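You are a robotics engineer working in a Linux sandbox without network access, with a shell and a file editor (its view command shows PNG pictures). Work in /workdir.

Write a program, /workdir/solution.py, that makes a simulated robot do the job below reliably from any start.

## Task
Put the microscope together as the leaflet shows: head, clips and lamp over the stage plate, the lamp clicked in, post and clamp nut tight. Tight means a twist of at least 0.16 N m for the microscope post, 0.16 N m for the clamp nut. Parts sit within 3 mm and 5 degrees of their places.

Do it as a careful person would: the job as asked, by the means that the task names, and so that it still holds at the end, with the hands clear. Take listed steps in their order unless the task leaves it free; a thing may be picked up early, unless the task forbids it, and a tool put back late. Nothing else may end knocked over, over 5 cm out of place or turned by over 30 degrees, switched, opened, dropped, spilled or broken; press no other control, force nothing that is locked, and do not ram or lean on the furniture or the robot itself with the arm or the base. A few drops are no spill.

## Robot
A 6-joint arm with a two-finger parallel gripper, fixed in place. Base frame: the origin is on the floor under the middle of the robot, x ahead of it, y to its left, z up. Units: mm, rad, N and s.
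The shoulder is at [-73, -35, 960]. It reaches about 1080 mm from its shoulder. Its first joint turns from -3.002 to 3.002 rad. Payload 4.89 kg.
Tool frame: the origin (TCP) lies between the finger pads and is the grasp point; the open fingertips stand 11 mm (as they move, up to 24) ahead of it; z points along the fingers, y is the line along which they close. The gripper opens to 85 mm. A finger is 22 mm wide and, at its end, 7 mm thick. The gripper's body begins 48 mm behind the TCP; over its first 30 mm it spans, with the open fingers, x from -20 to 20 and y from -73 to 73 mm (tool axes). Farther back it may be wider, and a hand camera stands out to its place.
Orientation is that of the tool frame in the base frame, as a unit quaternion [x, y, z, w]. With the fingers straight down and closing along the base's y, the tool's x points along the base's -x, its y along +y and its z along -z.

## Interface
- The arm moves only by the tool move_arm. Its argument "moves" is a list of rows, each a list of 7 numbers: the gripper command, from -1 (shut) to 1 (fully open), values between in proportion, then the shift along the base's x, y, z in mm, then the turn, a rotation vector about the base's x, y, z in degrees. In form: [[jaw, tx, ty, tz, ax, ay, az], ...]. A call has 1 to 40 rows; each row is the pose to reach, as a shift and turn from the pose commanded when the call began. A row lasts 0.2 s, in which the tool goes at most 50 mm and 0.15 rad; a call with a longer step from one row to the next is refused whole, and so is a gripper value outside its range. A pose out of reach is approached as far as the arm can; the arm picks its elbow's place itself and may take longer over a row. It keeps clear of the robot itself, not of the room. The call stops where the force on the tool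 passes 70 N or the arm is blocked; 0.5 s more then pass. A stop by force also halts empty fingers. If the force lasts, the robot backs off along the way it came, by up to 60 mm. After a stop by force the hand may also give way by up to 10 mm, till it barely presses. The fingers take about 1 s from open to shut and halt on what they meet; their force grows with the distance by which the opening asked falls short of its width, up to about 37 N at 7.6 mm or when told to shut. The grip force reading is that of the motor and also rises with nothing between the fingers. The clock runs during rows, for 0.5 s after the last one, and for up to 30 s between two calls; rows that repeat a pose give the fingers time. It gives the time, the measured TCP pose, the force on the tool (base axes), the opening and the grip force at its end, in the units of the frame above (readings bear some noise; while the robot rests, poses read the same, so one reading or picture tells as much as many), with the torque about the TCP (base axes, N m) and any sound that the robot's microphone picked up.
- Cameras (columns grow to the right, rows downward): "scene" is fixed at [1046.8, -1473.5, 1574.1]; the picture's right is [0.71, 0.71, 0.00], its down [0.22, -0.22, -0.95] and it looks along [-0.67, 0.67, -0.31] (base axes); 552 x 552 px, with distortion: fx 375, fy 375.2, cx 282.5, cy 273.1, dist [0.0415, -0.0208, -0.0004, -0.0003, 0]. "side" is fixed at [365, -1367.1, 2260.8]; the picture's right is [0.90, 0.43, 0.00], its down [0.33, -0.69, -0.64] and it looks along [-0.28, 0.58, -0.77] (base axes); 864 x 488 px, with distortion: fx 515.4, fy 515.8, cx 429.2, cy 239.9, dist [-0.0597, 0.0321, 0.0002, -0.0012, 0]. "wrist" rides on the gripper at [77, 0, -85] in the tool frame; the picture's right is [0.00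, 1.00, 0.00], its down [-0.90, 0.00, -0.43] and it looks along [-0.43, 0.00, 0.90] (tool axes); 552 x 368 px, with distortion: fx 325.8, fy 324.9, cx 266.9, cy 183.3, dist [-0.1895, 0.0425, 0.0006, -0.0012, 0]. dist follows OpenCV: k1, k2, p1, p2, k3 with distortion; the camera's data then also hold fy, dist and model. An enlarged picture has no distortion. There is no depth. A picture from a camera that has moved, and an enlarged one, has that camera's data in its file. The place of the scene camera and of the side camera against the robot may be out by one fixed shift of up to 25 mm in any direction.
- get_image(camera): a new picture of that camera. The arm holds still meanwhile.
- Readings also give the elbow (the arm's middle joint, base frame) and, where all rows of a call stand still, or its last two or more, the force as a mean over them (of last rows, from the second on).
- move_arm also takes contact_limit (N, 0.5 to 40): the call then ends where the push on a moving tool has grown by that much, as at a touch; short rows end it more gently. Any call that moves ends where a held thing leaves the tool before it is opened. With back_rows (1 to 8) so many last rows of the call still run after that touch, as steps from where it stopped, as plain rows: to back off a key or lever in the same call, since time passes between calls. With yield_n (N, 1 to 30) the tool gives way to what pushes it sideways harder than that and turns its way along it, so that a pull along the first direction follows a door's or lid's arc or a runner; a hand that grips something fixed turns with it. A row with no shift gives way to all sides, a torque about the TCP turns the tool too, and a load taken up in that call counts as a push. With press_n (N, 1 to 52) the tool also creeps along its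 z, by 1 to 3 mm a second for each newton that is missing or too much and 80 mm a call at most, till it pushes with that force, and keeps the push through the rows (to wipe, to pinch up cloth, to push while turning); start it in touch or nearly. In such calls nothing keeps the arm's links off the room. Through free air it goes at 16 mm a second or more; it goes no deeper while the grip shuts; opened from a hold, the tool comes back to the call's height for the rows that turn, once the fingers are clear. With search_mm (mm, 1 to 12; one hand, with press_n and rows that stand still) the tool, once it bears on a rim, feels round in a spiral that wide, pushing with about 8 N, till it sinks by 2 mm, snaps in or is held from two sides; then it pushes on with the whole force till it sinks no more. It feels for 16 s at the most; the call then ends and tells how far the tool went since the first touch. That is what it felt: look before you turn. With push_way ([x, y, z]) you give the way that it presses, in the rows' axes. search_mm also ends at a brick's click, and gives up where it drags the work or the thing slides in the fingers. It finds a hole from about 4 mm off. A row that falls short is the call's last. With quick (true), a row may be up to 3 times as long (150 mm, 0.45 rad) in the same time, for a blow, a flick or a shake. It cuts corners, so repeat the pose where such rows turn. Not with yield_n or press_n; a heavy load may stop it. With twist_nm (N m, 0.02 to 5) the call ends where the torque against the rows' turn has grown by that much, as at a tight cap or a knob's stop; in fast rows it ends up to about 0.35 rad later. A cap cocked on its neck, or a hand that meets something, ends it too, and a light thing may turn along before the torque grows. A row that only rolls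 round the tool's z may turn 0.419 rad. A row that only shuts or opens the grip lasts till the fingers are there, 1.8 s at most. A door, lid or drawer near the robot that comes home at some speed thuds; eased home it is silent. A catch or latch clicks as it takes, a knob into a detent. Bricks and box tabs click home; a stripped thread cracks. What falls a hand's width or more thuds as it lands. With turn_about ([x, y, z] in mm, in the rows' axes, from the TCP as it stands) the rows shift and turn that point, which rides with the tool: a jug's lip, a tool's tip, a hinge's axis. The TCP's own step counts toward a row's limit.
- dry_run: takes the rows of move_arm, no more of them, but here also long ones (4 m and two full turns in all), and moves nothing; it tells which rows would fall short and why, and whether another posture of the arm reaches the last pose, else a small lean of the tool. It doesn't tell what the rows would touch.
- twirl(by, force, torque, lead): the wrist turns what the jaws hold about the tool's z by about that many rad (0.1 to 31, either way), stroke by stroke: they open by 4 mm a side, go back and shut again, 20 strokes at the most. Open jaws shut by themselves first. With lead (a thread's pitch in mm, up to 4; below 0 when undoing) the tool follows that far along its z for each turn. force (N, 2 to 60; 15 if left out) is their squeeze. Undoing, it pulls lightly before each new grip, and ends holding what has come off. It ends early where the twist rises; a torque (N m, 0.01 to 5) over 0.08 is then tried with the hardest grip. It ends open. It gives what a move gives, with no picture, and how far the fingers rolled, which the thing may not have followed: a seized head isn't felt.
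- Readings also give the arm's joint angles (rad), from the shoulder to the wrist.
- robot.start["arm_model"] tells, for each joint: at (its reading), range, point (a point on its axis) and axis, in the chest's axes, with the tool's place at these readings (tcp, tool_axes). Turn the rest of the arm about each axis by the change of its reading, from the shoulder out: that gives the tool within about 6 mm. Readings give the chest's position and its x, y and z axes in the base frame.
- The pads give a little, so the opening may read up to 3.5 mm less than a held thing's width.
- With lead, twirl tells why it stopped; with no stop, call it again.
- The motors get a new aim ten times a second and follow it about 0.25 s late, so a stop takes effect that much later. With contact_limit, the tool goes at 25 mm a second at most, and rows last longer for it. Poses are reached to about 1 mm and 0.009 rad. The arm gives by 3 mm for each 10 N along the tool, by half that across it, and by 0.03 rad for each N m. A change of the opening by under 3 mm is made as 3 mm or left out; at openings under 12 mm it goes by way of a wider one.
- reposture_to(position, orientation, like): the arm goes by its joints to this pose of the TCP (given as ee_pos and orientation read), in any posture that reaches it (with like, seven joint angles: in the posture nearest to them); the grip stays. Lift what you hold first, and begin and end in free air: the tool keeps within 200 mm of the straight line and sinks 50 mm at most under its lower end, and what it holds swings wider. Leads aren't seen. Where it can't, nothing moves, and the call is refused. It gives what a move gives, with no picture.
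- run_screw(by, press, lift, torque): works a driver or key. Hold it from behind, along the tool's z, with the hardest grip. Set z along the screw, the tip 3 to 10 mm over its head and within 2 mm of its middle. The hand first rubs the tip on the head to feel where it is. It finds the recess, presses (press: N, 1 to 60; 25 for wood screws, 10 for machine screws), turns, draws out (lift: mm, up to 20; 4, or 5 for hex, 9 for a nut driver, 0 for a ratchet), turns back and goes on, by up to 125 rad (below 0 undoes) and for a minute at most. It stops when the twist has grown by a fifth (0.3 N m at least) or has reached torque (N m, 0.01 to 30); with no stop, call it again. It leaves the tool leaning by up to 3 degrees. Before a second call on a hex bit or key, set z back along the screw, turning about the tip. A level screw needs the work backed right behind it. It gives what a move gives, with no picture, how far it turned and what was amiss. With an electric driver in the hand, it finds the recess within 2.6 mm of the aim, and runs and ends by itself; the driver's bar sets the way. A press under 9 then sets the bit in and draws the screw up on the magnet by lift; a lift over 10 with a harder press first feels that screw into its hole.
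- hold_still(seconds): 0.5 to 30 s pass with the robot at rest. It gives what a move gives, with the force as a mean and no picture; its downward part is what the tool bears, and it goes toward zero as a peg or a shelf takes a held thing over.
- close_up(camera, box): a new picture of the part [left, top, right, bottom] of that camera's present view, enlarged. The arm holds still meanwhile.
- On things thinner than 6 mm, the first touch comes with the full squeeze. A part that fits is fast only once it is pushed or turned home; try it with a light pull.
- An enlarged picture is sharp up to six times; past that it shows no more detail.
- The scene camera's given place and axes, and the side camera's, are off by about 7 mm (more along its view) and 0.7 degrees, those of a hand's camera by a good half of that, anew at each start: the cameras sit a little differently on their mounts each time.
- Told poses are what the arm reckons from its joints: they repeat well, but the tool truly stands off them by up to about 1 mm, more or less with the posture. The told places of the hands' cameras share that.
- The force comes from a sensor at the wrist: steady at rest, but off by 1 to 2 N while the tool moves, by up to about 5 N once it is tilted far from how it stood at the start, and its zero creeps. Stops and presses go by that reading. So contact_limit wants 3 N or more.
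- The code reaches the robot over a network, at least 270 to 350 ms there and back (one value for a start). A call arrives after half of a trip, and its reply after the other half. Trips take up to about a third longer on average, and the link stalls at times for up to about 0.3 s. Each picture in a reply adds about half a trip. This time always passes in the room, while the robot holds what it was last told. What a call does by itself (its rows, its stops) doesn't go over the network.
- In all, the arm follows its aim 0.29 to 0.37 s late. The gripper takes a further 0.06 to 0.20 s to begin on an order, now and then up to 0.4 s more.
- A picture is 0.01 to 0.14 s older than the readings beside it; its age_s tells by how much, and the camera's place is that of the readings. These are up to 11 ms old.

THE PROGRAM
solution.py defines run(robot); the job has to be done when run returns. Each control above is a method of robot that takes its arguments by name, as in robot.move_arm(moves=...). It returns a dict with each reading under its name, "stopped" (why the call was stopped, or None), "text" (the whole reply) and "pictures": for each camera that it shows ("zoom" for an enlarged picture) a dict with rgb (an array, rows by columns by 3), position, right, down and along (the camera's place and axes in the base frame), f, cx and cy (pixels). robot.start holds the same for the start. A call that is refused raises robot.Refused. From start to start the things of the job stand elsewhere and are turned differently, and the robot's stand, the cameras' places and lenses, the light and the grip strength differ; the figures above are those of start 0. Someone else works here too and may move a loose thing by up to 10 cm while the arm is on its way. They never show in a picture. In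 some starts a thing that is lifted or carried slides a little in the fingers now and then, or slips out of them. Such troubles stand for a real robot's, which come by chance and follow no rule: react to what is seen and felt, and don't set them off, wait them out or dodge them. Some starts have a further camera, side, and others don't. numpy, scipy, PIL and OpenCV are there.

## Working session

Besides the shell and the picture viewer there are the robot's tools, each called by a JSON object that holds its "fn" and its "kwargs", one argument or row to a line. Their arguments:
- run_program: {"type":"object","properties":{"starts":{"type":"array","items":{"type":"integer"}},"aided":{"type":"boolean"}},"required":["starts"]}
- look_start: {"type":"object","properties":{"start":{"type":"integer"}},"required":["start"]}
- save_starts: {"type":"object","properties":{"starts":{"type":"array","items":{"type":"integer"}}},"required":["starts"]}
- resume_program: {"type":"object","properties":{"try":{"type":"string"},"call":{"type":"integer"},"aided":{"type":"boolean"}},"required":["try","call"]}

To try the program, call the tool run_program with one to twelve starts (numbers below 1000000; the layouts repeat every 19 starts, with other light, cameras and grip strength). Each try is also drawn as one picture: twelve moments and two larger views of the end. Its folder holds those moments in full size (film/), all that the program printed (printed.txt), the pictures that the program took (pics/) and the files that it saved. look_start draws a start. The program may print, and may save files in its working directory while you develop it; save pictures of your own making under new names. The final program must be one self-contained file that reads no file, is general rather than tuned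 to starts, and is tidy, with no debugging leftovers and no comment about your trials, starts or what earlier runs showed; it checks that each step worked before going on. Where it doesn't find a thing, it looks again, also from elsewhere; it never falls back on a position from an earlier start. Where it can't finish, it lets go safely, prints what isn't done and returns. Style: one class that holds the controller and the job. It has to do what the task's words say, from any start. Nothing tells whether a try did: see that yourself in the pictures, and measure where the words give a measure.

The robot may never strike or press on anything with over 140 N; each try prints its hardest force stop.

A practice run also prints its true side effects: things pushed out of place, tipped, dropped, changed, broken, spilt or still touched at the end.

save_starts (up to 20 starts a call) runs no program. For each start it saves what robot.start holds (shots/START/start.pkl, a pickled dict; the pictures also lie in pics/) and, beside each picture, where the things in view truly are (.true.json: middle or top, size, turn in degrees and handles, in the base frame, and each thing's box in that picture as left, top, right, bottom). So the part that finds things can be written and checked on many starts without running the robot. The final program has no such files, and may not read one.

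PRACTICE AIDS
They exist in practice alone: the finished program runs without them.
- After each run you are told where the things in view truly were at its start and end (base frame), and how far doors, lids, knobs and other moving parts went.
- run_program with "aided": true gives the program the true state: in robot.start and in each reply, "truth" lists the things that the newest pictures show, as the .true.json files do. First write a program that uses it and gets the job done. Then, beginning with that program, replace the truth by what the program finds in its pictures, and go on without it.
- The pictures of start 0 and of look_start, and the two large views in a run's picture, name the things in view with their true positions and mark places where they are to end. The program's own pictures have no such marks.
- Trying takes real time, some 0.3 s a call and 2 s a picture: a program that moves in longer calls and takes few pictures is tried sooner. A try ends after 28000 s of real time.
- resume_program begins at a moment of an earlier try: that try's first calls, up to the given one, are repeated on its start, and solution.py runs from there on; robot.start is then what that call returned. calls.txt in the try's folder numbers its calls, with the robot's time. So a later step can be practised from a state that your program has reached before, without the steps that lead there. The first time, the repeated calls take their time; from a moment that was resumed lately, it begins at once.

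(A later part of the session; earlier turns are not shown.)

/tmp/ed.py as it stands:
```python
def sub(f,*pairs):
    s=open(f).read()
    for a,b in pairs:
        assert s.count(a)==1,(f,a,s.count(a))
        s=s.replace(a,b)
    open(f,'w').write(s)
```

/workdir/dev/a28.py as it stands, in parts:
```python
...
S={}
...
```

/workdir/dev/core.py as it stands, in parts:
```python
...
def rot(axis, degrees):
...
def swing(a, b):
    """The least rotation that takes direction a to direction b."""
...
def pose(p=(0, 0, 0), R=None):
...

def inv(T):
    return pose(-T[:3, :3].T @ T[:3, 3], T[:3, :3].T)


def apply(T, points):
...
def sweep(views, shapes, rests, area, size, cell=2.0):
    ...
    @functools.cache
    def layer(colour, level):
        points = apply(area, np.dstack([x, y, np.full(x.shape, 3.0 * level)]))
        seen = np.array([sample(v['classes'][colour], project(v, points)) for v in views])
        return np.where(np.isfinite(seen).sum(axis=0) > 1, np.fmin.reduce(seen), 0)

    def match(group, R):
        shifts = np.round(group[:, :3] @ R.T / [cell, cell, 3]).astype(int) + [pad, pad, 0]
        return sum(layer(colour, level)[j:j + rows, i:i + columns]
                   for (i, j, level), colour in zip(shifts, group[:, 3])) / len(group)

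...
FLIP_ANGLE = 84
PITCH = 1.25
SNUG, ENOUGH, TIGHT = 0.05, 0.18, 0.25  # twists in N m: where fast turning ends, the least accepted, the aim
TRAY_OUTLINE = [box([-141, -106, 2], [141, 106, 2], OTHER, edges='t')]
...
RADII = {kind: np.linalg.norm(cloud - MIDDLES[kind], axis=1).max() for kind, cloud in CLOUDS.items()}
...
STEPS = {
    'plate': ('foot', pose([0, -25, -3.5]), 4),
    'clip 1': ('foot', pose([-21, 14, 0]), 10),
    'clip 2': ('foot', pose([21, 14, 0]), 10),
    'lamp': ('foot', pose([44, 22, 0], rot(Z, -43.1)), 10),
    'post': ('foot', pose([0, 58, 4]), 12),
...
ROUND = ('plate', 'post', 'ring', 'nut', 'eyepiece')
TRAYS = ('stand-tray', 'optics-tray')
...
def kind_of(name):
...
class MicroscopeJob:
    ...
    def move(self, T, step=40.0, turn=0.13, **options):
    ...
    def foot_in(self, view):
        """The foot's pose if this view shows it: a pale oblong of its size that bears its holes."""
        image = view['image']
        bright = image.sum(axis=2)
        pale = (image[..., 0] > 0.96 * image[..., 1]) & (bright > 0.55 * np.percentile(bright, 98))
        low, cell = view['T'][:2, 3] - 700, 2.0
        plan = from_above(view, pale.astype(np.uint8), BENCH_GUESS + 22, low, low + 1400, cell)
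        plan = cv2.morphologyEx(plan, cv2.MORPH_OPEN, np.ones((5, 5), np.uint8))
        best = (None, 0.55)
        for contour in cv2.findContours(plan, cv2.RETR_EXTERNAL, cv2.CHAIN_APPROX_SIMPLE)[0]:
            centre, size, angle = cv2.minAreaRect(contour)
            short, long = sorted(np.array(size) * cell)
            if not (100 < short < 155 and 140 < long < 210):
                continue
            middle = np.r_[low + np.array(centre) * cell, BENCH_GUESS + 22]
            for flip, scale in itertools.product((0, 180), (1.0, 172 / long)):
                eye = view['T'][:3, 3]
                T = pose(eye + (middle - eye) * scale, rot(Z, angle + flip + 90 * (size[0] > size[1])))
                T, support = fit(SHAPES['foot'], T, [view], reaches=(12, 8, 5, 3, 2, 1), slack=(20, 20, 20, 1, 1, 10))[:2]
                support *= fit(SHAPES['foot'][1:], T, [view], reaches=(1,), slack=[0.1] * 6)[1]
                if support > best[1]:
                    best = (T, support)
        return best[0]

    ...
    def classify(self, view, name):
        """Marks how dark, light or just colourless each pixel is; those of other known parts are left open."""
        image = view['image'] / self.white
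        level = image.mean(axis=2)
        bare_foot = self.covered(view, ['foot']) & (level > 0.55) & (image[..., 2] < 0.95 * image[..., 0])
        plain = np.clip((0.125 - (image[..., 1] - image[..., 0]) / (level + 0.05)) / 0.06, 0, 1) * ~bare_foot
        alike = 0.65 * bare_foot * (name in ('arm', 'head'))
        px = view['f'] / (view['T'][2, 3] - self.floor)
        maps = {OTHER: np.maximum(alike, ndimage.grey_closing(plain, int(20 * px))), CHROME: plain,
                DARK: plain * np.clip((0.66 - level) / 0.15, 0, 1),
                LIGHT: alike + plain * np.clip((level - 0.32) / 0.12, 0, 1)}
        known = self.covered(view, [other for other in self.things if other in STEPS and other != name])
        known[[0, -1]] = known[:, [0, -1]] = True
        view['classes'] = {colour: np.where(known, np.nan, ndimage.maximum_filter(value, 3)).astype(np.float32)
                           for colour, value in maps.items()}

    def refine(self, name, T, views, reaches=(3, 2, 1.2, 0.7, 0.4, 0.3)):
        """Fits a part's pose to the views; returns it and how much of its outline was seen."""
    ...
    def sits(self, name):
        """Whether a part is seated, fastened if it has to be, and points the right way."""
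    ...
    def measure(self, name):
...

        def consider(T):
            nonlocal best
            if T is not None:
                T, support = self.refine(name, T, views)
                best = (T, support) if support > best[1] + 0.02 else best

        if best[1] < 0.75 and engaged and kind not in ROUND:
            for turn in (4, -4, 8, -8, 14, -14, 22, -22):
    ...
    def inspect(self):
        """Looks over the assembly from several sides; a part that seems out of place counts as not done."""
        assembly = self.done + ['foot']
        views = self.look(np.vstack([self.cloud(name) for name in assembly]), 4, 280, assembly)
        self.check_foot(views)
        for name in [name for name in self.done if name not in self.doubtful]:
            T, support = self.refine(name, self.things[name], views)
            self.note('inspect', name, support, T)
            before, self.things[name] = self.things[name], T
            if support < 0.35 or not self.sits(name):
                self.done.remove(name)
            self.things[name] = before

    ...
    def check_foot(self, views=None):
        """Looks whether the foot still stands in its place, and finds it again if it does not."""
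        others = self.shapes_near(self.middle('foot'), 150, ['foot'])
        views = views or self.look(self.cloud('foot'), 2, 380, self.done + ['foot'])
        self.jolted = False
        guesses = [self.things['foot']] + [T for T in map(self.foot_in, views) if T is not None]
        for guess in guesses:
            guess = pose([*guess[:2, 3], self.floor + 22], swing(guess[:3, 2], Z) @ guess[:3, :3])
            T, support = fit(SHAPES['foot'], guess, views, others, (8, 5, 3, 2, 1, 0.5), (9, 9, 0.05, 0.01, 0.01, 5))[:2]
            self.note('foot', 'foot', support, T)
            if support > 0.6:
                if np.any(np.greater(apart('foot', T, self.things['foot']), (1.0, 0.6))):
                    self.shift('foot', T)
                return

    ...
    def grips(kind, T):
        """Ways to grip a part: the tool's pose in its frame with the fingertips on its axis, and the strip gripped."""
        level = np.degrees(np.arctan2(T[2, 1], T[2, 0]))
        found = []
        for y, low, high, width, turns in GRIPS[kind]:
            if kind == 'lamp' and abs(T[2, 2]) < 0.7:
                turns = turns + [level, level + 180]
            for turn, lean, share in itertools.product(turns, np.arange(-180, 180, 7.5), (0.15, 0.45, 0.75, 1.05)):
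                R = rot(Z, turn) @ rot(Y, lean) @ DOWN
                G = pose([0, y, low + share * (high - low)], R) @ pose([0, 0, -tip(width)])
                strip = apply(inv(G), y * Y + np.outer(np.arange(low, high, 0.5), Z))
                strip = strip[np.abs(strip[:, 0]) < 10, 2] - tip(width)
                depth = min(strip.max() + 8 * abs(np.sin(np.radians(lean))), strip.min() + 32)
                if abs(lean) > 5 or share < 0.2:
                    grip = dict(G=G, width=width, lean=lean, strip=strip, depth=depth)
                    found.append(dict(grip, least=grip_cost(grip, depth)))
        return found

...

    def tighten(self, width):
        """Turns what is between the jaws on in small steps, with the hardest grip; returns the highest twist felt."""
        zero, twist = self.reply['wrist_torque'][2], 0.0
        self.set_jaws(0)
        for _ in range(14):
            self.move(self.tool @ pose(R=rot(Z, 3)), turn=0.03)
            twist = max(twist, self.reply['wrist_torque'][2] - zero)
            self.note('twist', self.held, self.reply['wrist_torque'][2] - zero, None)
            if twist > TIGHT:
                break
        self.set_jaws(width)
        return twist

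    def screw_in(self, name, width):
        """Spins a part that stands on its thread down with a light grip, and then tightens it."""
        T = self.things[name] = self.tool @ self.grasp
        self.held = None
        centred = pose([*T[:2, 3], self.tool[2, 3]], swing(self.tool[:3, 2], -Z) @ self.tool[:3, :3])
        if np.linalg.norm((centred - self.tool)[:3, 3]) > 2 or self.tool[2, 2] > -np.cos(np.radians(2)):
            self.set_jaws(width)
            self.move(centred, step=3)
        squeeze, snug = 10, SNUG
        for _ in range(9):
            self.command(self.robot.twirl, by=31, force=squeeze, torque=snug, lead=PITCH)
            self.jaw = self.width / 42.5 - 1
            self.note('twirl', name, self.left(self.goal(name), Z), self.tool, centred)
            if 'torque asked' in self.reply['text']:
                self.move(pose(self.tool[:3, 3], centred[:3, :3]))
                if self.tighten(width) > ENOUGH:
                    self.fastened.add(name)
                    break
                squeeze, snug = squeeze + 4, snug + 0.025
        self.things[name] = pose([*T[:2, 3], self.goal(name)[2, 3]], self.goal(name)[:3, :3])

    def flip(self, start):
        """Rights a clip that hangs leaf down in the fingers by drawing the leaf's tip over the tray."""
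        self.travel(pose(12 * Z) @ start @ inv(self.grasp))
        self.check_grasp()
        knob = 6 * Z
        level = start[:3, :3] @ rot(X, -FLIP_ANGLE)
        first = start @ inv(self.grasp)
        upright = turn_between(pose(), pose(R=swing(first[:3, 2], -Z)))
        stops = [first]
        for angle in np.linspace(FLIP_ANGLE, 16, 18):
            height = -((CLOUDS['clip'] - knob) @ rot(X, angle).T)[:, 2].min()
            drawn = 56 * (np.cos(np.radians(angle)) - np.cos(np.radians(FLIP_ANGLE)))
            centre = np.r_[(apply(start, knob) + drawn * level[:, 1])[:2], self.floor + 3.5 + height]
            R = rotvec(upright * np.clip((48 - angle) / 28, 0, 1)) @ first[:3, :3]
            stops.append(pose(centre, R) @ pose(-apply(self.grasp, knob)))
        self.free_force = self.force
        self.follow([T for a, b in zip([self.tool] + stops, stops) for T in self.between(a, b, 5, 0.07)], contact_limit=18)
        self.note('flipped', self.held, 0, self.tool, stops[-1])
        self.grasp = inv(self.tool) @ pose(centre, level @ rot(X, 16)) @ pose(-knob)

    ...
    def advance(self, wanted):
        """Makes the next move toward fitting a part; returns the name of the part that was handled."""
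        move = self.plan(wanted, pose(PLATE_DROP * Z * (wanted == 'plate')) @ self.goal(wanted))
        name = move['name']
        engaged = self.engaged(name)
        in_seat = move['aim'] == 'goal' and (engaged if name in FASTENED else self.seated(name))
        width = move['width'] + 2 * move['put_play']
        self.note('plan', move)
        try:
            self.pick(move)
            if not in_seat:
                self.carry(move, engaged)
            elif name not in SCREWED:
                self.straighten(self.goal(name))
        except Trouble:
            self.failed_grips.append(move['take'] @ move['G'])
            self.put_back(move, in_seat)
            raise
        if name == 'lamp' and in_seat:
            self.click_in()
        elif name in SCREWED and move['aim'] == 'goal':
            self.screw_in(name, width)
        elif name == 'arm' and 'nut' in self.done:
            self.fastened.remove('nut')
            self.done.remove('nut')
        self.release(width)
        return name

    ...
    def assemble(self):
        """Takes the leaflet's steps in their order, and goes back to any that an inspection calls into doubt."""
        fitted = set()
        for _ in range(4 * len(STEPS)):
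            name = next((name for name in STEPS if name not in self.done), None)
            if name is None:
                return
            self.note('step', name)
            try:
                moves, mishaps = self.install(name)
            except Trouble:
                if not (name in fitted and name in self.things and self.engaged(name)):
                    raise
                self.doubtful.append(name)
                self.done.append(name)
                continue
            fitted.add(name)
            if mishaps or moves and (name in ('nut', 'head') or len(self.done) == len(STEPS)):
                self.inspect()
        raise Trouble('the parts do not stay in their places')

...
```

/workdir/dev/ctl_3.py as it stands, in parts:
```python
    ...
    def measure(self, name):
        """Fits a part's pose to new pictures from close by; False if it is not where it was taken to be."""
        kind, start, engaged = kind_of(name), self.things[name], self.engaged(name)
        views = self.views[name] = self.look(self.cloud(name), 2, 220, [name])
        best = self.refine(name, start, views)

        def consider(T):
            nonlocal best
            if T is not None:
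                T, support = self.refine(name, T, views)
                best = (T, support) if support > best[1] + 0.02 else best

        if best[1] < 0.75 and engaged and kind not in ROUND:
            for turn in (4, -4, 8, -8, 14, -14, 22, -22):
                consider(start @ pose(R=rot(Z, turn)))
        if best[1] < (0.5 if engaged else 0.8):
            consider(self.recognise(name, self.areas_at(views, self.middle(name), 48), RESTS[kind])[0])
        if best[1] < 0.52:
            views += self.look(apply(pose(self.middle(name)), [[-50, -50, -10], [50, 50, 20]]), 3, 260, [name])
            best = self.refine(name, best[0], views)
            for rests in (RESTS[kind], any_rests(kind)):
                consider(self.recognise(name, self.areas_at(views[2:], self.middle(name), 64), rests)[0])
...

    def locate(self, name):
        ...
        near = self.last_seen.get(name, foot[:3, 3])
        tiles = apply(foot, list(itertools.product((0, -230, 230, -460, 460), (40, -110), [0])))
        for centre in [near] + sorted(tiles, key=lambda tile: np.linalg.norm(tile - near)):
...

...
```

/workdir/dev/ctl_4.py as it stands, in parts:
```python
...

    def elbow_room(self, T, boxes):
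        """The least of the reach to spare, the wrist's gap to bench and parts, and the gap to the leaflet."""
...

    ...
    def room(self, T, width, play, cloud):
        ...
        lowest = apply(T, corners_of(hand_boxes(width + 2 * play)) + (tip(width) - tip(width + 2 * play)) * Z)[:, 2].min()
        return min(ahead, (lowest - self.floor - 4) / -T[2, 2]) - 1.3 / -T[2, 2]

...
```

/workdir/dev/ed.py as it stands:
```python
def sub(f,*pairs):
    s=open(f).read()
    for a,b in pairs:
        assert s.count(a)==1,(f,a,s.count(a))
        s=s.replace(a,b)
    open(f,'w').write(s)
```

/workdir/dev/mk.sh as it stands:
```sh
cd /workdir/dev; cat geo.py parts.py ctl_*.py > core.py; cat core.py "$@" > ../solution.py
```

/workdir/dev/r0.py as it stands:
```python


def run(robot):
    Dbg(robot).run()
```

```bash
cd /workdir/dev; cat > /tmp/e.py <<'EOF'
import sys; sys.path.insert(0,'/workdir/dev')
from ed import sub
sub('geo.py',("def inv(T):",'''def level(T):
    """T set upright by the least turn."""
    return pose(T[:3, 3], swing(T[:3, 2], Z) @ T[:3, :3])


def inv(T):'''))
sub('ctl_2.py',("best = (T, support)\n        return best[0]","best = (level(T), support)\n        return best[0]"))
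sub('ctl_3.py',
("            guess = pose([*guess[:2, 3], self.floor + 22], swing(guess[:3, 2], Z) @ guess[:3, :3])\n",
 "            guess = pose([*guess[:2, 3], self.floor + 22], guess[:3, :3])\n"),
("        level = image.mean(axis=2)\n","        grey = image.mean(axis=2)\n"),
("(level > 0.55)","(grey > 0.55)"),("(level + 0.05)","(grey + 0.05)"),("(0.66 - level)","(0.66 - grey)"),("(level - 0.32)","(grey - 0.32)"),
("""        def consider(T):
            nonlocal best
            if T is not None:
                T, support = self.refine(name, T, views)
                best = (T, support) if support > best[1] + 0.02 else best

""","""        def consider(T, *reaches):
            nonlocal best
            if T is not None:
                T, support = self.refine(name, T, views, *reaches)
                best = (T, support) if support > best[1] + 0.02 else best

        if engaged:
            goal = self.goal(name)
            consider(pose(goal[:3, 3], swing(start[:3, 2], goal[:3, 2]) @ start[:3, :3]), (1.2, 0.7, 0.4, 0.3))
"""),
("if support < 0.35 or not self.sits(name):","if support < 0.5 or not self.sits(name):"))
sub('ctl_4.py',("        level = np.degrees(np.arctan2(T[2, 1], T[2, 0]))","        flat = np.degrees(np.arctan2(T[2, 1], T[2, 0]))"),("[level, level + 180]","[flat, flat + 180]"))
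s=open('ctl_5.py').read()
s=s.replace("level = start[:3, :3] @ rot(X, -FLIP_ANGLE)","flat = start[:3, :3] @ rot(X, -FLIP_ANGLE)").replace("drawn * level[:, 1]","drawn * flat[:, 1]").replace("pose(centre, level @ rot(X, 16))","pose(centre, flat @ rot(X, 16))")
open('ctl_5.py','w').write(s)
sub('geo.py',("def layer(colour, level):","def layer(colour, storey):"),("3.0 * level)]))","3.0 * storey)]))"),
("sum(layer(colour, level)[j:j + rows, i:i + columns]\n                   for (i, j, level), colour","sum(layer(colour, storey)[j:j + rows, i:i + columns]\n                   for (i, j, storey), colour"))
sub('parts.py',("SNUG, ENOUGH, TIGHT = 0.05, 0.18, 0.25  # twists in N m: where fast turning ends, the least accepted, the aim",
"SNUG, ENOUGH = 0.075, 0.185  # twists in N m: where fast turning ends, and the least that counts as tight\nTIGHT = {'post': 0.37, 'nut': 0.225}  # the aims; the post's is higher so that the nut does not turn it"))
sub('ctl_5.py',
("def tighten(self, width):","def tighten(self, aim, width):"),
("""        for _ in range(14):
            self.move(self.tool @ pose(R=rot(Z, 3)), turn=0.03)
""","""        for count in range(26):
            self.move(self.tool @ pose(R=rot(Z, 2.7)), turn=0.03, settle=1)
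"""),
("            if twist > TIGHT:\n","            if twist > aim or count > 7 and twist < SNUG:\n"),
("squeeze, snug = 10, SNUG","squeeze, snug = 12, SNUG"),
("self.tighten(width)","self.tighten(TIGHT[name], width)"),
("""        elif name == 'arm' and 'nut' in self.done:
            self.fastened.remove('nut')
            self.done.remove('nut')
""",""),
("""            fitted.add(name)
""","""            fitted.add(name)
            if moves and name == 'nut' and 'arm' in self.done:
                self.done.remove('arm')
"""))
EOF
python /tmp/e.py; sh mk.sh dbg.py r0.py; grep -n "level" core.py | grep -v '"""'; sed -n '/^== \[402\]/,$p' /workdir/runs/026_start72/log.txt | grep "arm" | cut -c1-120 | head -40
```

```text
50:def level(T):
680:                    best = (level(T), support)
801:        levels = [self.floor + 3]
803:            levels.append(self.floor + 22)
804:        return [(views, pose([*centre[:2], z], foot[:3, :3]), (size, size)) for z in levels]
[434] inspect arm 0.30 GOAL [-0.2  0.6  1.3] [ 1.5  0.8 -0.2]
== [434] t=1278 arm
[438] measure arm 0.73 GOAL [0.1 0.2 0.5] [  0.    0.4 -12.2]
[438] plan arm goal cost 1.7 lean (0 0) w 67 held 11.5 play 6 6
[441] before arm 0.84 [ 0.1  0.1 -0.4] [-0.3  0.1  0. ] at [252.9 606.  868.1] tilt 1
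[442] down arm 0.00 [-0.4  0.1 -1.1] [-0.1  0.1 -0.4] F=[-0.2  0.1  0.8]
[444] shut arm 0.85 [ 0.  -0.3  0.2] [-0.3 -0.  -0.2] w=67.1
[445] turned arm 0.00 [0.1 0.1 0.1] [-0.2  0.5 -0.5] F=[-1.2 -0.1  0.5]
[452] measure arm 0.73 GOAL [-0.1  0.4  0.6] [ 0.2  0.6 -0.6]
[481] inspect arm 0.33 GOAL [-0.5  0.6  0.3] [ 0.8  1.9 -0.9]
== [481] t=1389 arm
[485] measure arm 0.74 GOAL [0.1 0.3 0.3] [ 0.   0.3 -8.5]
[485] plan arm goal cost 1.7 lean (0 0) w 67 held 11.5 play 6 6
[488] before arm 0.82 [-0.1 -0.  -0.4] [-0.4  0.1  0.1] at [254.6 603.6 867.9] tilt 1
[489] down arm 0.00 [-0.7 -0.4 -0.1] [-0.1 -0.1 -0.1] F=[0.  0.4 0.7]
[491] shut arm 0.82 [-0.4 -0.2  0.1] [-0.3 -0.  -0.1] w=66.8
[492] turned arm 0.00 [0.5 0.3 0.1] [-0.2  0.4 -0.4] F=[-2.9  1.4  0.8]
[499] measure arm 0.73 GOAL [-0.   0.3  0.4] [ 0.1  0.5 -0.4]
[534] inspect arm 0.31 GOAL [-0.7  0.7 -0.1] [ 0.6  2.2 -0.9]
== [534] t=1511 arm
[538] measure arm 0.74 GOAL [0.  0.3 0.6] [  0.2   0.3 -10. ]
[538] plan arm goal cost 1.7 lean (0 0) w 67 held 11.5 play 6 6
[541] before arm 0.83 [-0.3  0.  -0.4] [-0.5  0.2  0.1] at [253.7 604.8 868.1] tilt 1
[542] down arm 0.00 [0.1 0.4 0. ] [-0.   0.1  0.1] F=[-0.1  0.1  0.5]
[544] shut arm 0.85 [-0.2 -0.2  0.2] [-0.5  0.  -0.1] w=66.8
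[545] turned arm 0.00 [0.2 0.1 0.4] [-0.1  0.3 -0.3] F=[ 0.3 -0.5  0.5]
[552] measure arm 0.72 GOAL [0.  0.4 0.6] [ 0.2  0.4 -0.3]
[586] inspect arm 0.30 GOAL [-0.3  0.5  0.6] [ 0.6  2.  -0.5]
== [586] t=1631 arm
[596] measure arm 0.36 GOAL [ 0.1  0.9 -0.1] [  0.2   0.9 -15.1]
[602] search arm 0.12  at [281.7 559.5 790. ] tilt 90
[608] search arm 0.11  at [289.3 562.1 772. ] tilt 89
[614] search arm 0.08  at [ 99.5 404.7 788.2] tilt 91
[620] search arm 0.13  at [310.6 783.1 771. ] tilt 90
[626] search arm 0.0
[632] search arm 0.15  at [ -4.1 517.3 776.6] tilt 90
[642] measure arm 0.17 [   0.8 -102.3   60.8] [176.6  -2.5  -3.5] at [-23.1 510.8 774.7] tilt 88
[648] search arm 0.07  at [230.2 267.6 771.7] tilt 91
[654] search arm 0.0
[660] search arm 0.0
```

```bash
cd /workdir/dev; cat > /tmp/e.py <<'EOF'
import sys; sys.path.insert(0,'/workdir/dev')
from ed import sub
sub('ctl_3.py',
("""        if best[1] < 0.75 and engaged and kind not in ROUND:
            for turn in (4, -4, 8, -8, 14, -14, 22, -22):
                consider(start @ pose(R=rot(Z, turn)))
""","""        for turn in sorted(range(-180, 180, 3), key=abs)[1:] if engaged and kind not in ROUND else ():
            if best[1] > (0.75 if abs(turn) < 10 else 0.6 if abs(turn) < 30 else 0.5):
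                break
            consider(start @ pose(R=rot(Z, turn)))
"""),
("""        tiles = apply(foot,""","""        if name != 'plate' and np.linalg.norm(near - self.goal(name)[:3, 3]) < RADII[kind_of(name)] + STEPS[name][2] + 30:
            self.things[name] = self.goal(name)
            if self.measure(name):
                return
            del self.things[name]
        tiles = apply(foot,"""))
sub('ctl_4.py',
("""    def elbow_room(""",'''    def ground(self, T):
        """The height of what lies under T: a tray's floor or the bench."""
        over = any(np.all(np.abs((inv(self.things[name]) @ T)[:2, 3]) < [155, 120]) for name in TRAYS if name in self.things)
        return self.floor + 4 * over

    def elbow_room('''),
("(lowest - self.floor - 4) / -T[2, 2])","(lowest - self.ground(T)) / -T[2, 2])"))
EOF
python /tmp/e.py; sh mk.sh dbg.py r0.py;  (timeout 560 python a28.py 021_start39 plate 'clip 2'  > /tmp/o1 2>&1 &  timeout 560 python a28.py 021_start39 nut lamp > /tmp/o2 2>&1; wait; cat /tmp/o1 /tmp/o2)
```

```text
plate 0 up [0. 0. 1.] ['go4', 'go4', 'go4', 'go4', 'FAIL', 'FAIL', 'FAIL', 'FAIL']
clip 2 0 up [0.  0.3 1. ] ['go3', 'go3', 'go4', 'go4', 'go3', 'go3', 'go4', 'go4']
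clip 2 1 up [ 0.   0.2 -1. ] ['fl5go3', 'fl5go3', 'fl5go3', 'fl5go3', 'FAIL', 'fl7go3', 'FAIL', 'fl7go3']
clip 2 2 up [-1.  0.  0.] ['FAIL', 'FAIL', 'FAIL', 'FAIL', 'FAIL', 'FAIL', 'FAIL', 'FAIL']
clip 2 3 up [1. 0. 0.] ['FAIL', 'FAIL', 'FAIL', 'FAIL', 'FAIL', 'FAIL', 'FAIL', 'FAIL']
nut 0 up [0. 0. 1.] ['go1', 'go1', 'go1', 'go1', 'go3', 'go3', 'go3', 'go3']
nut 1 up [ 0.  0. -1.] ['fl3FAIL', 'fl3FAIL', 'fl3FAIL', 'fl3FAIL', 'fl5FAIL', 'fl5FAIL', 'fl5FAIL', 'fl5FAIL']
nut 2 up [0. 1. 0.] ['fl4go2', 'fl4go2', 'FAIL', 'fl4go2', 'fl5go2', 'NEIGH', 'FAIL', 'FAIL']
lamp 0 up [-1.   0.1  0. ] ['ho4go1', 'ho4go1', 'ho4go1', 'ho4go1', 'FAIL', 'ho8go1', 'FAIL', 'FAIL']
lamp 1 up [1.  0.1 0. ] ['go5', 'go6', 'go6', 'fl2go6', 'fl3go6', 'fl1go6', 'fl5go6', 'FAIL']
```

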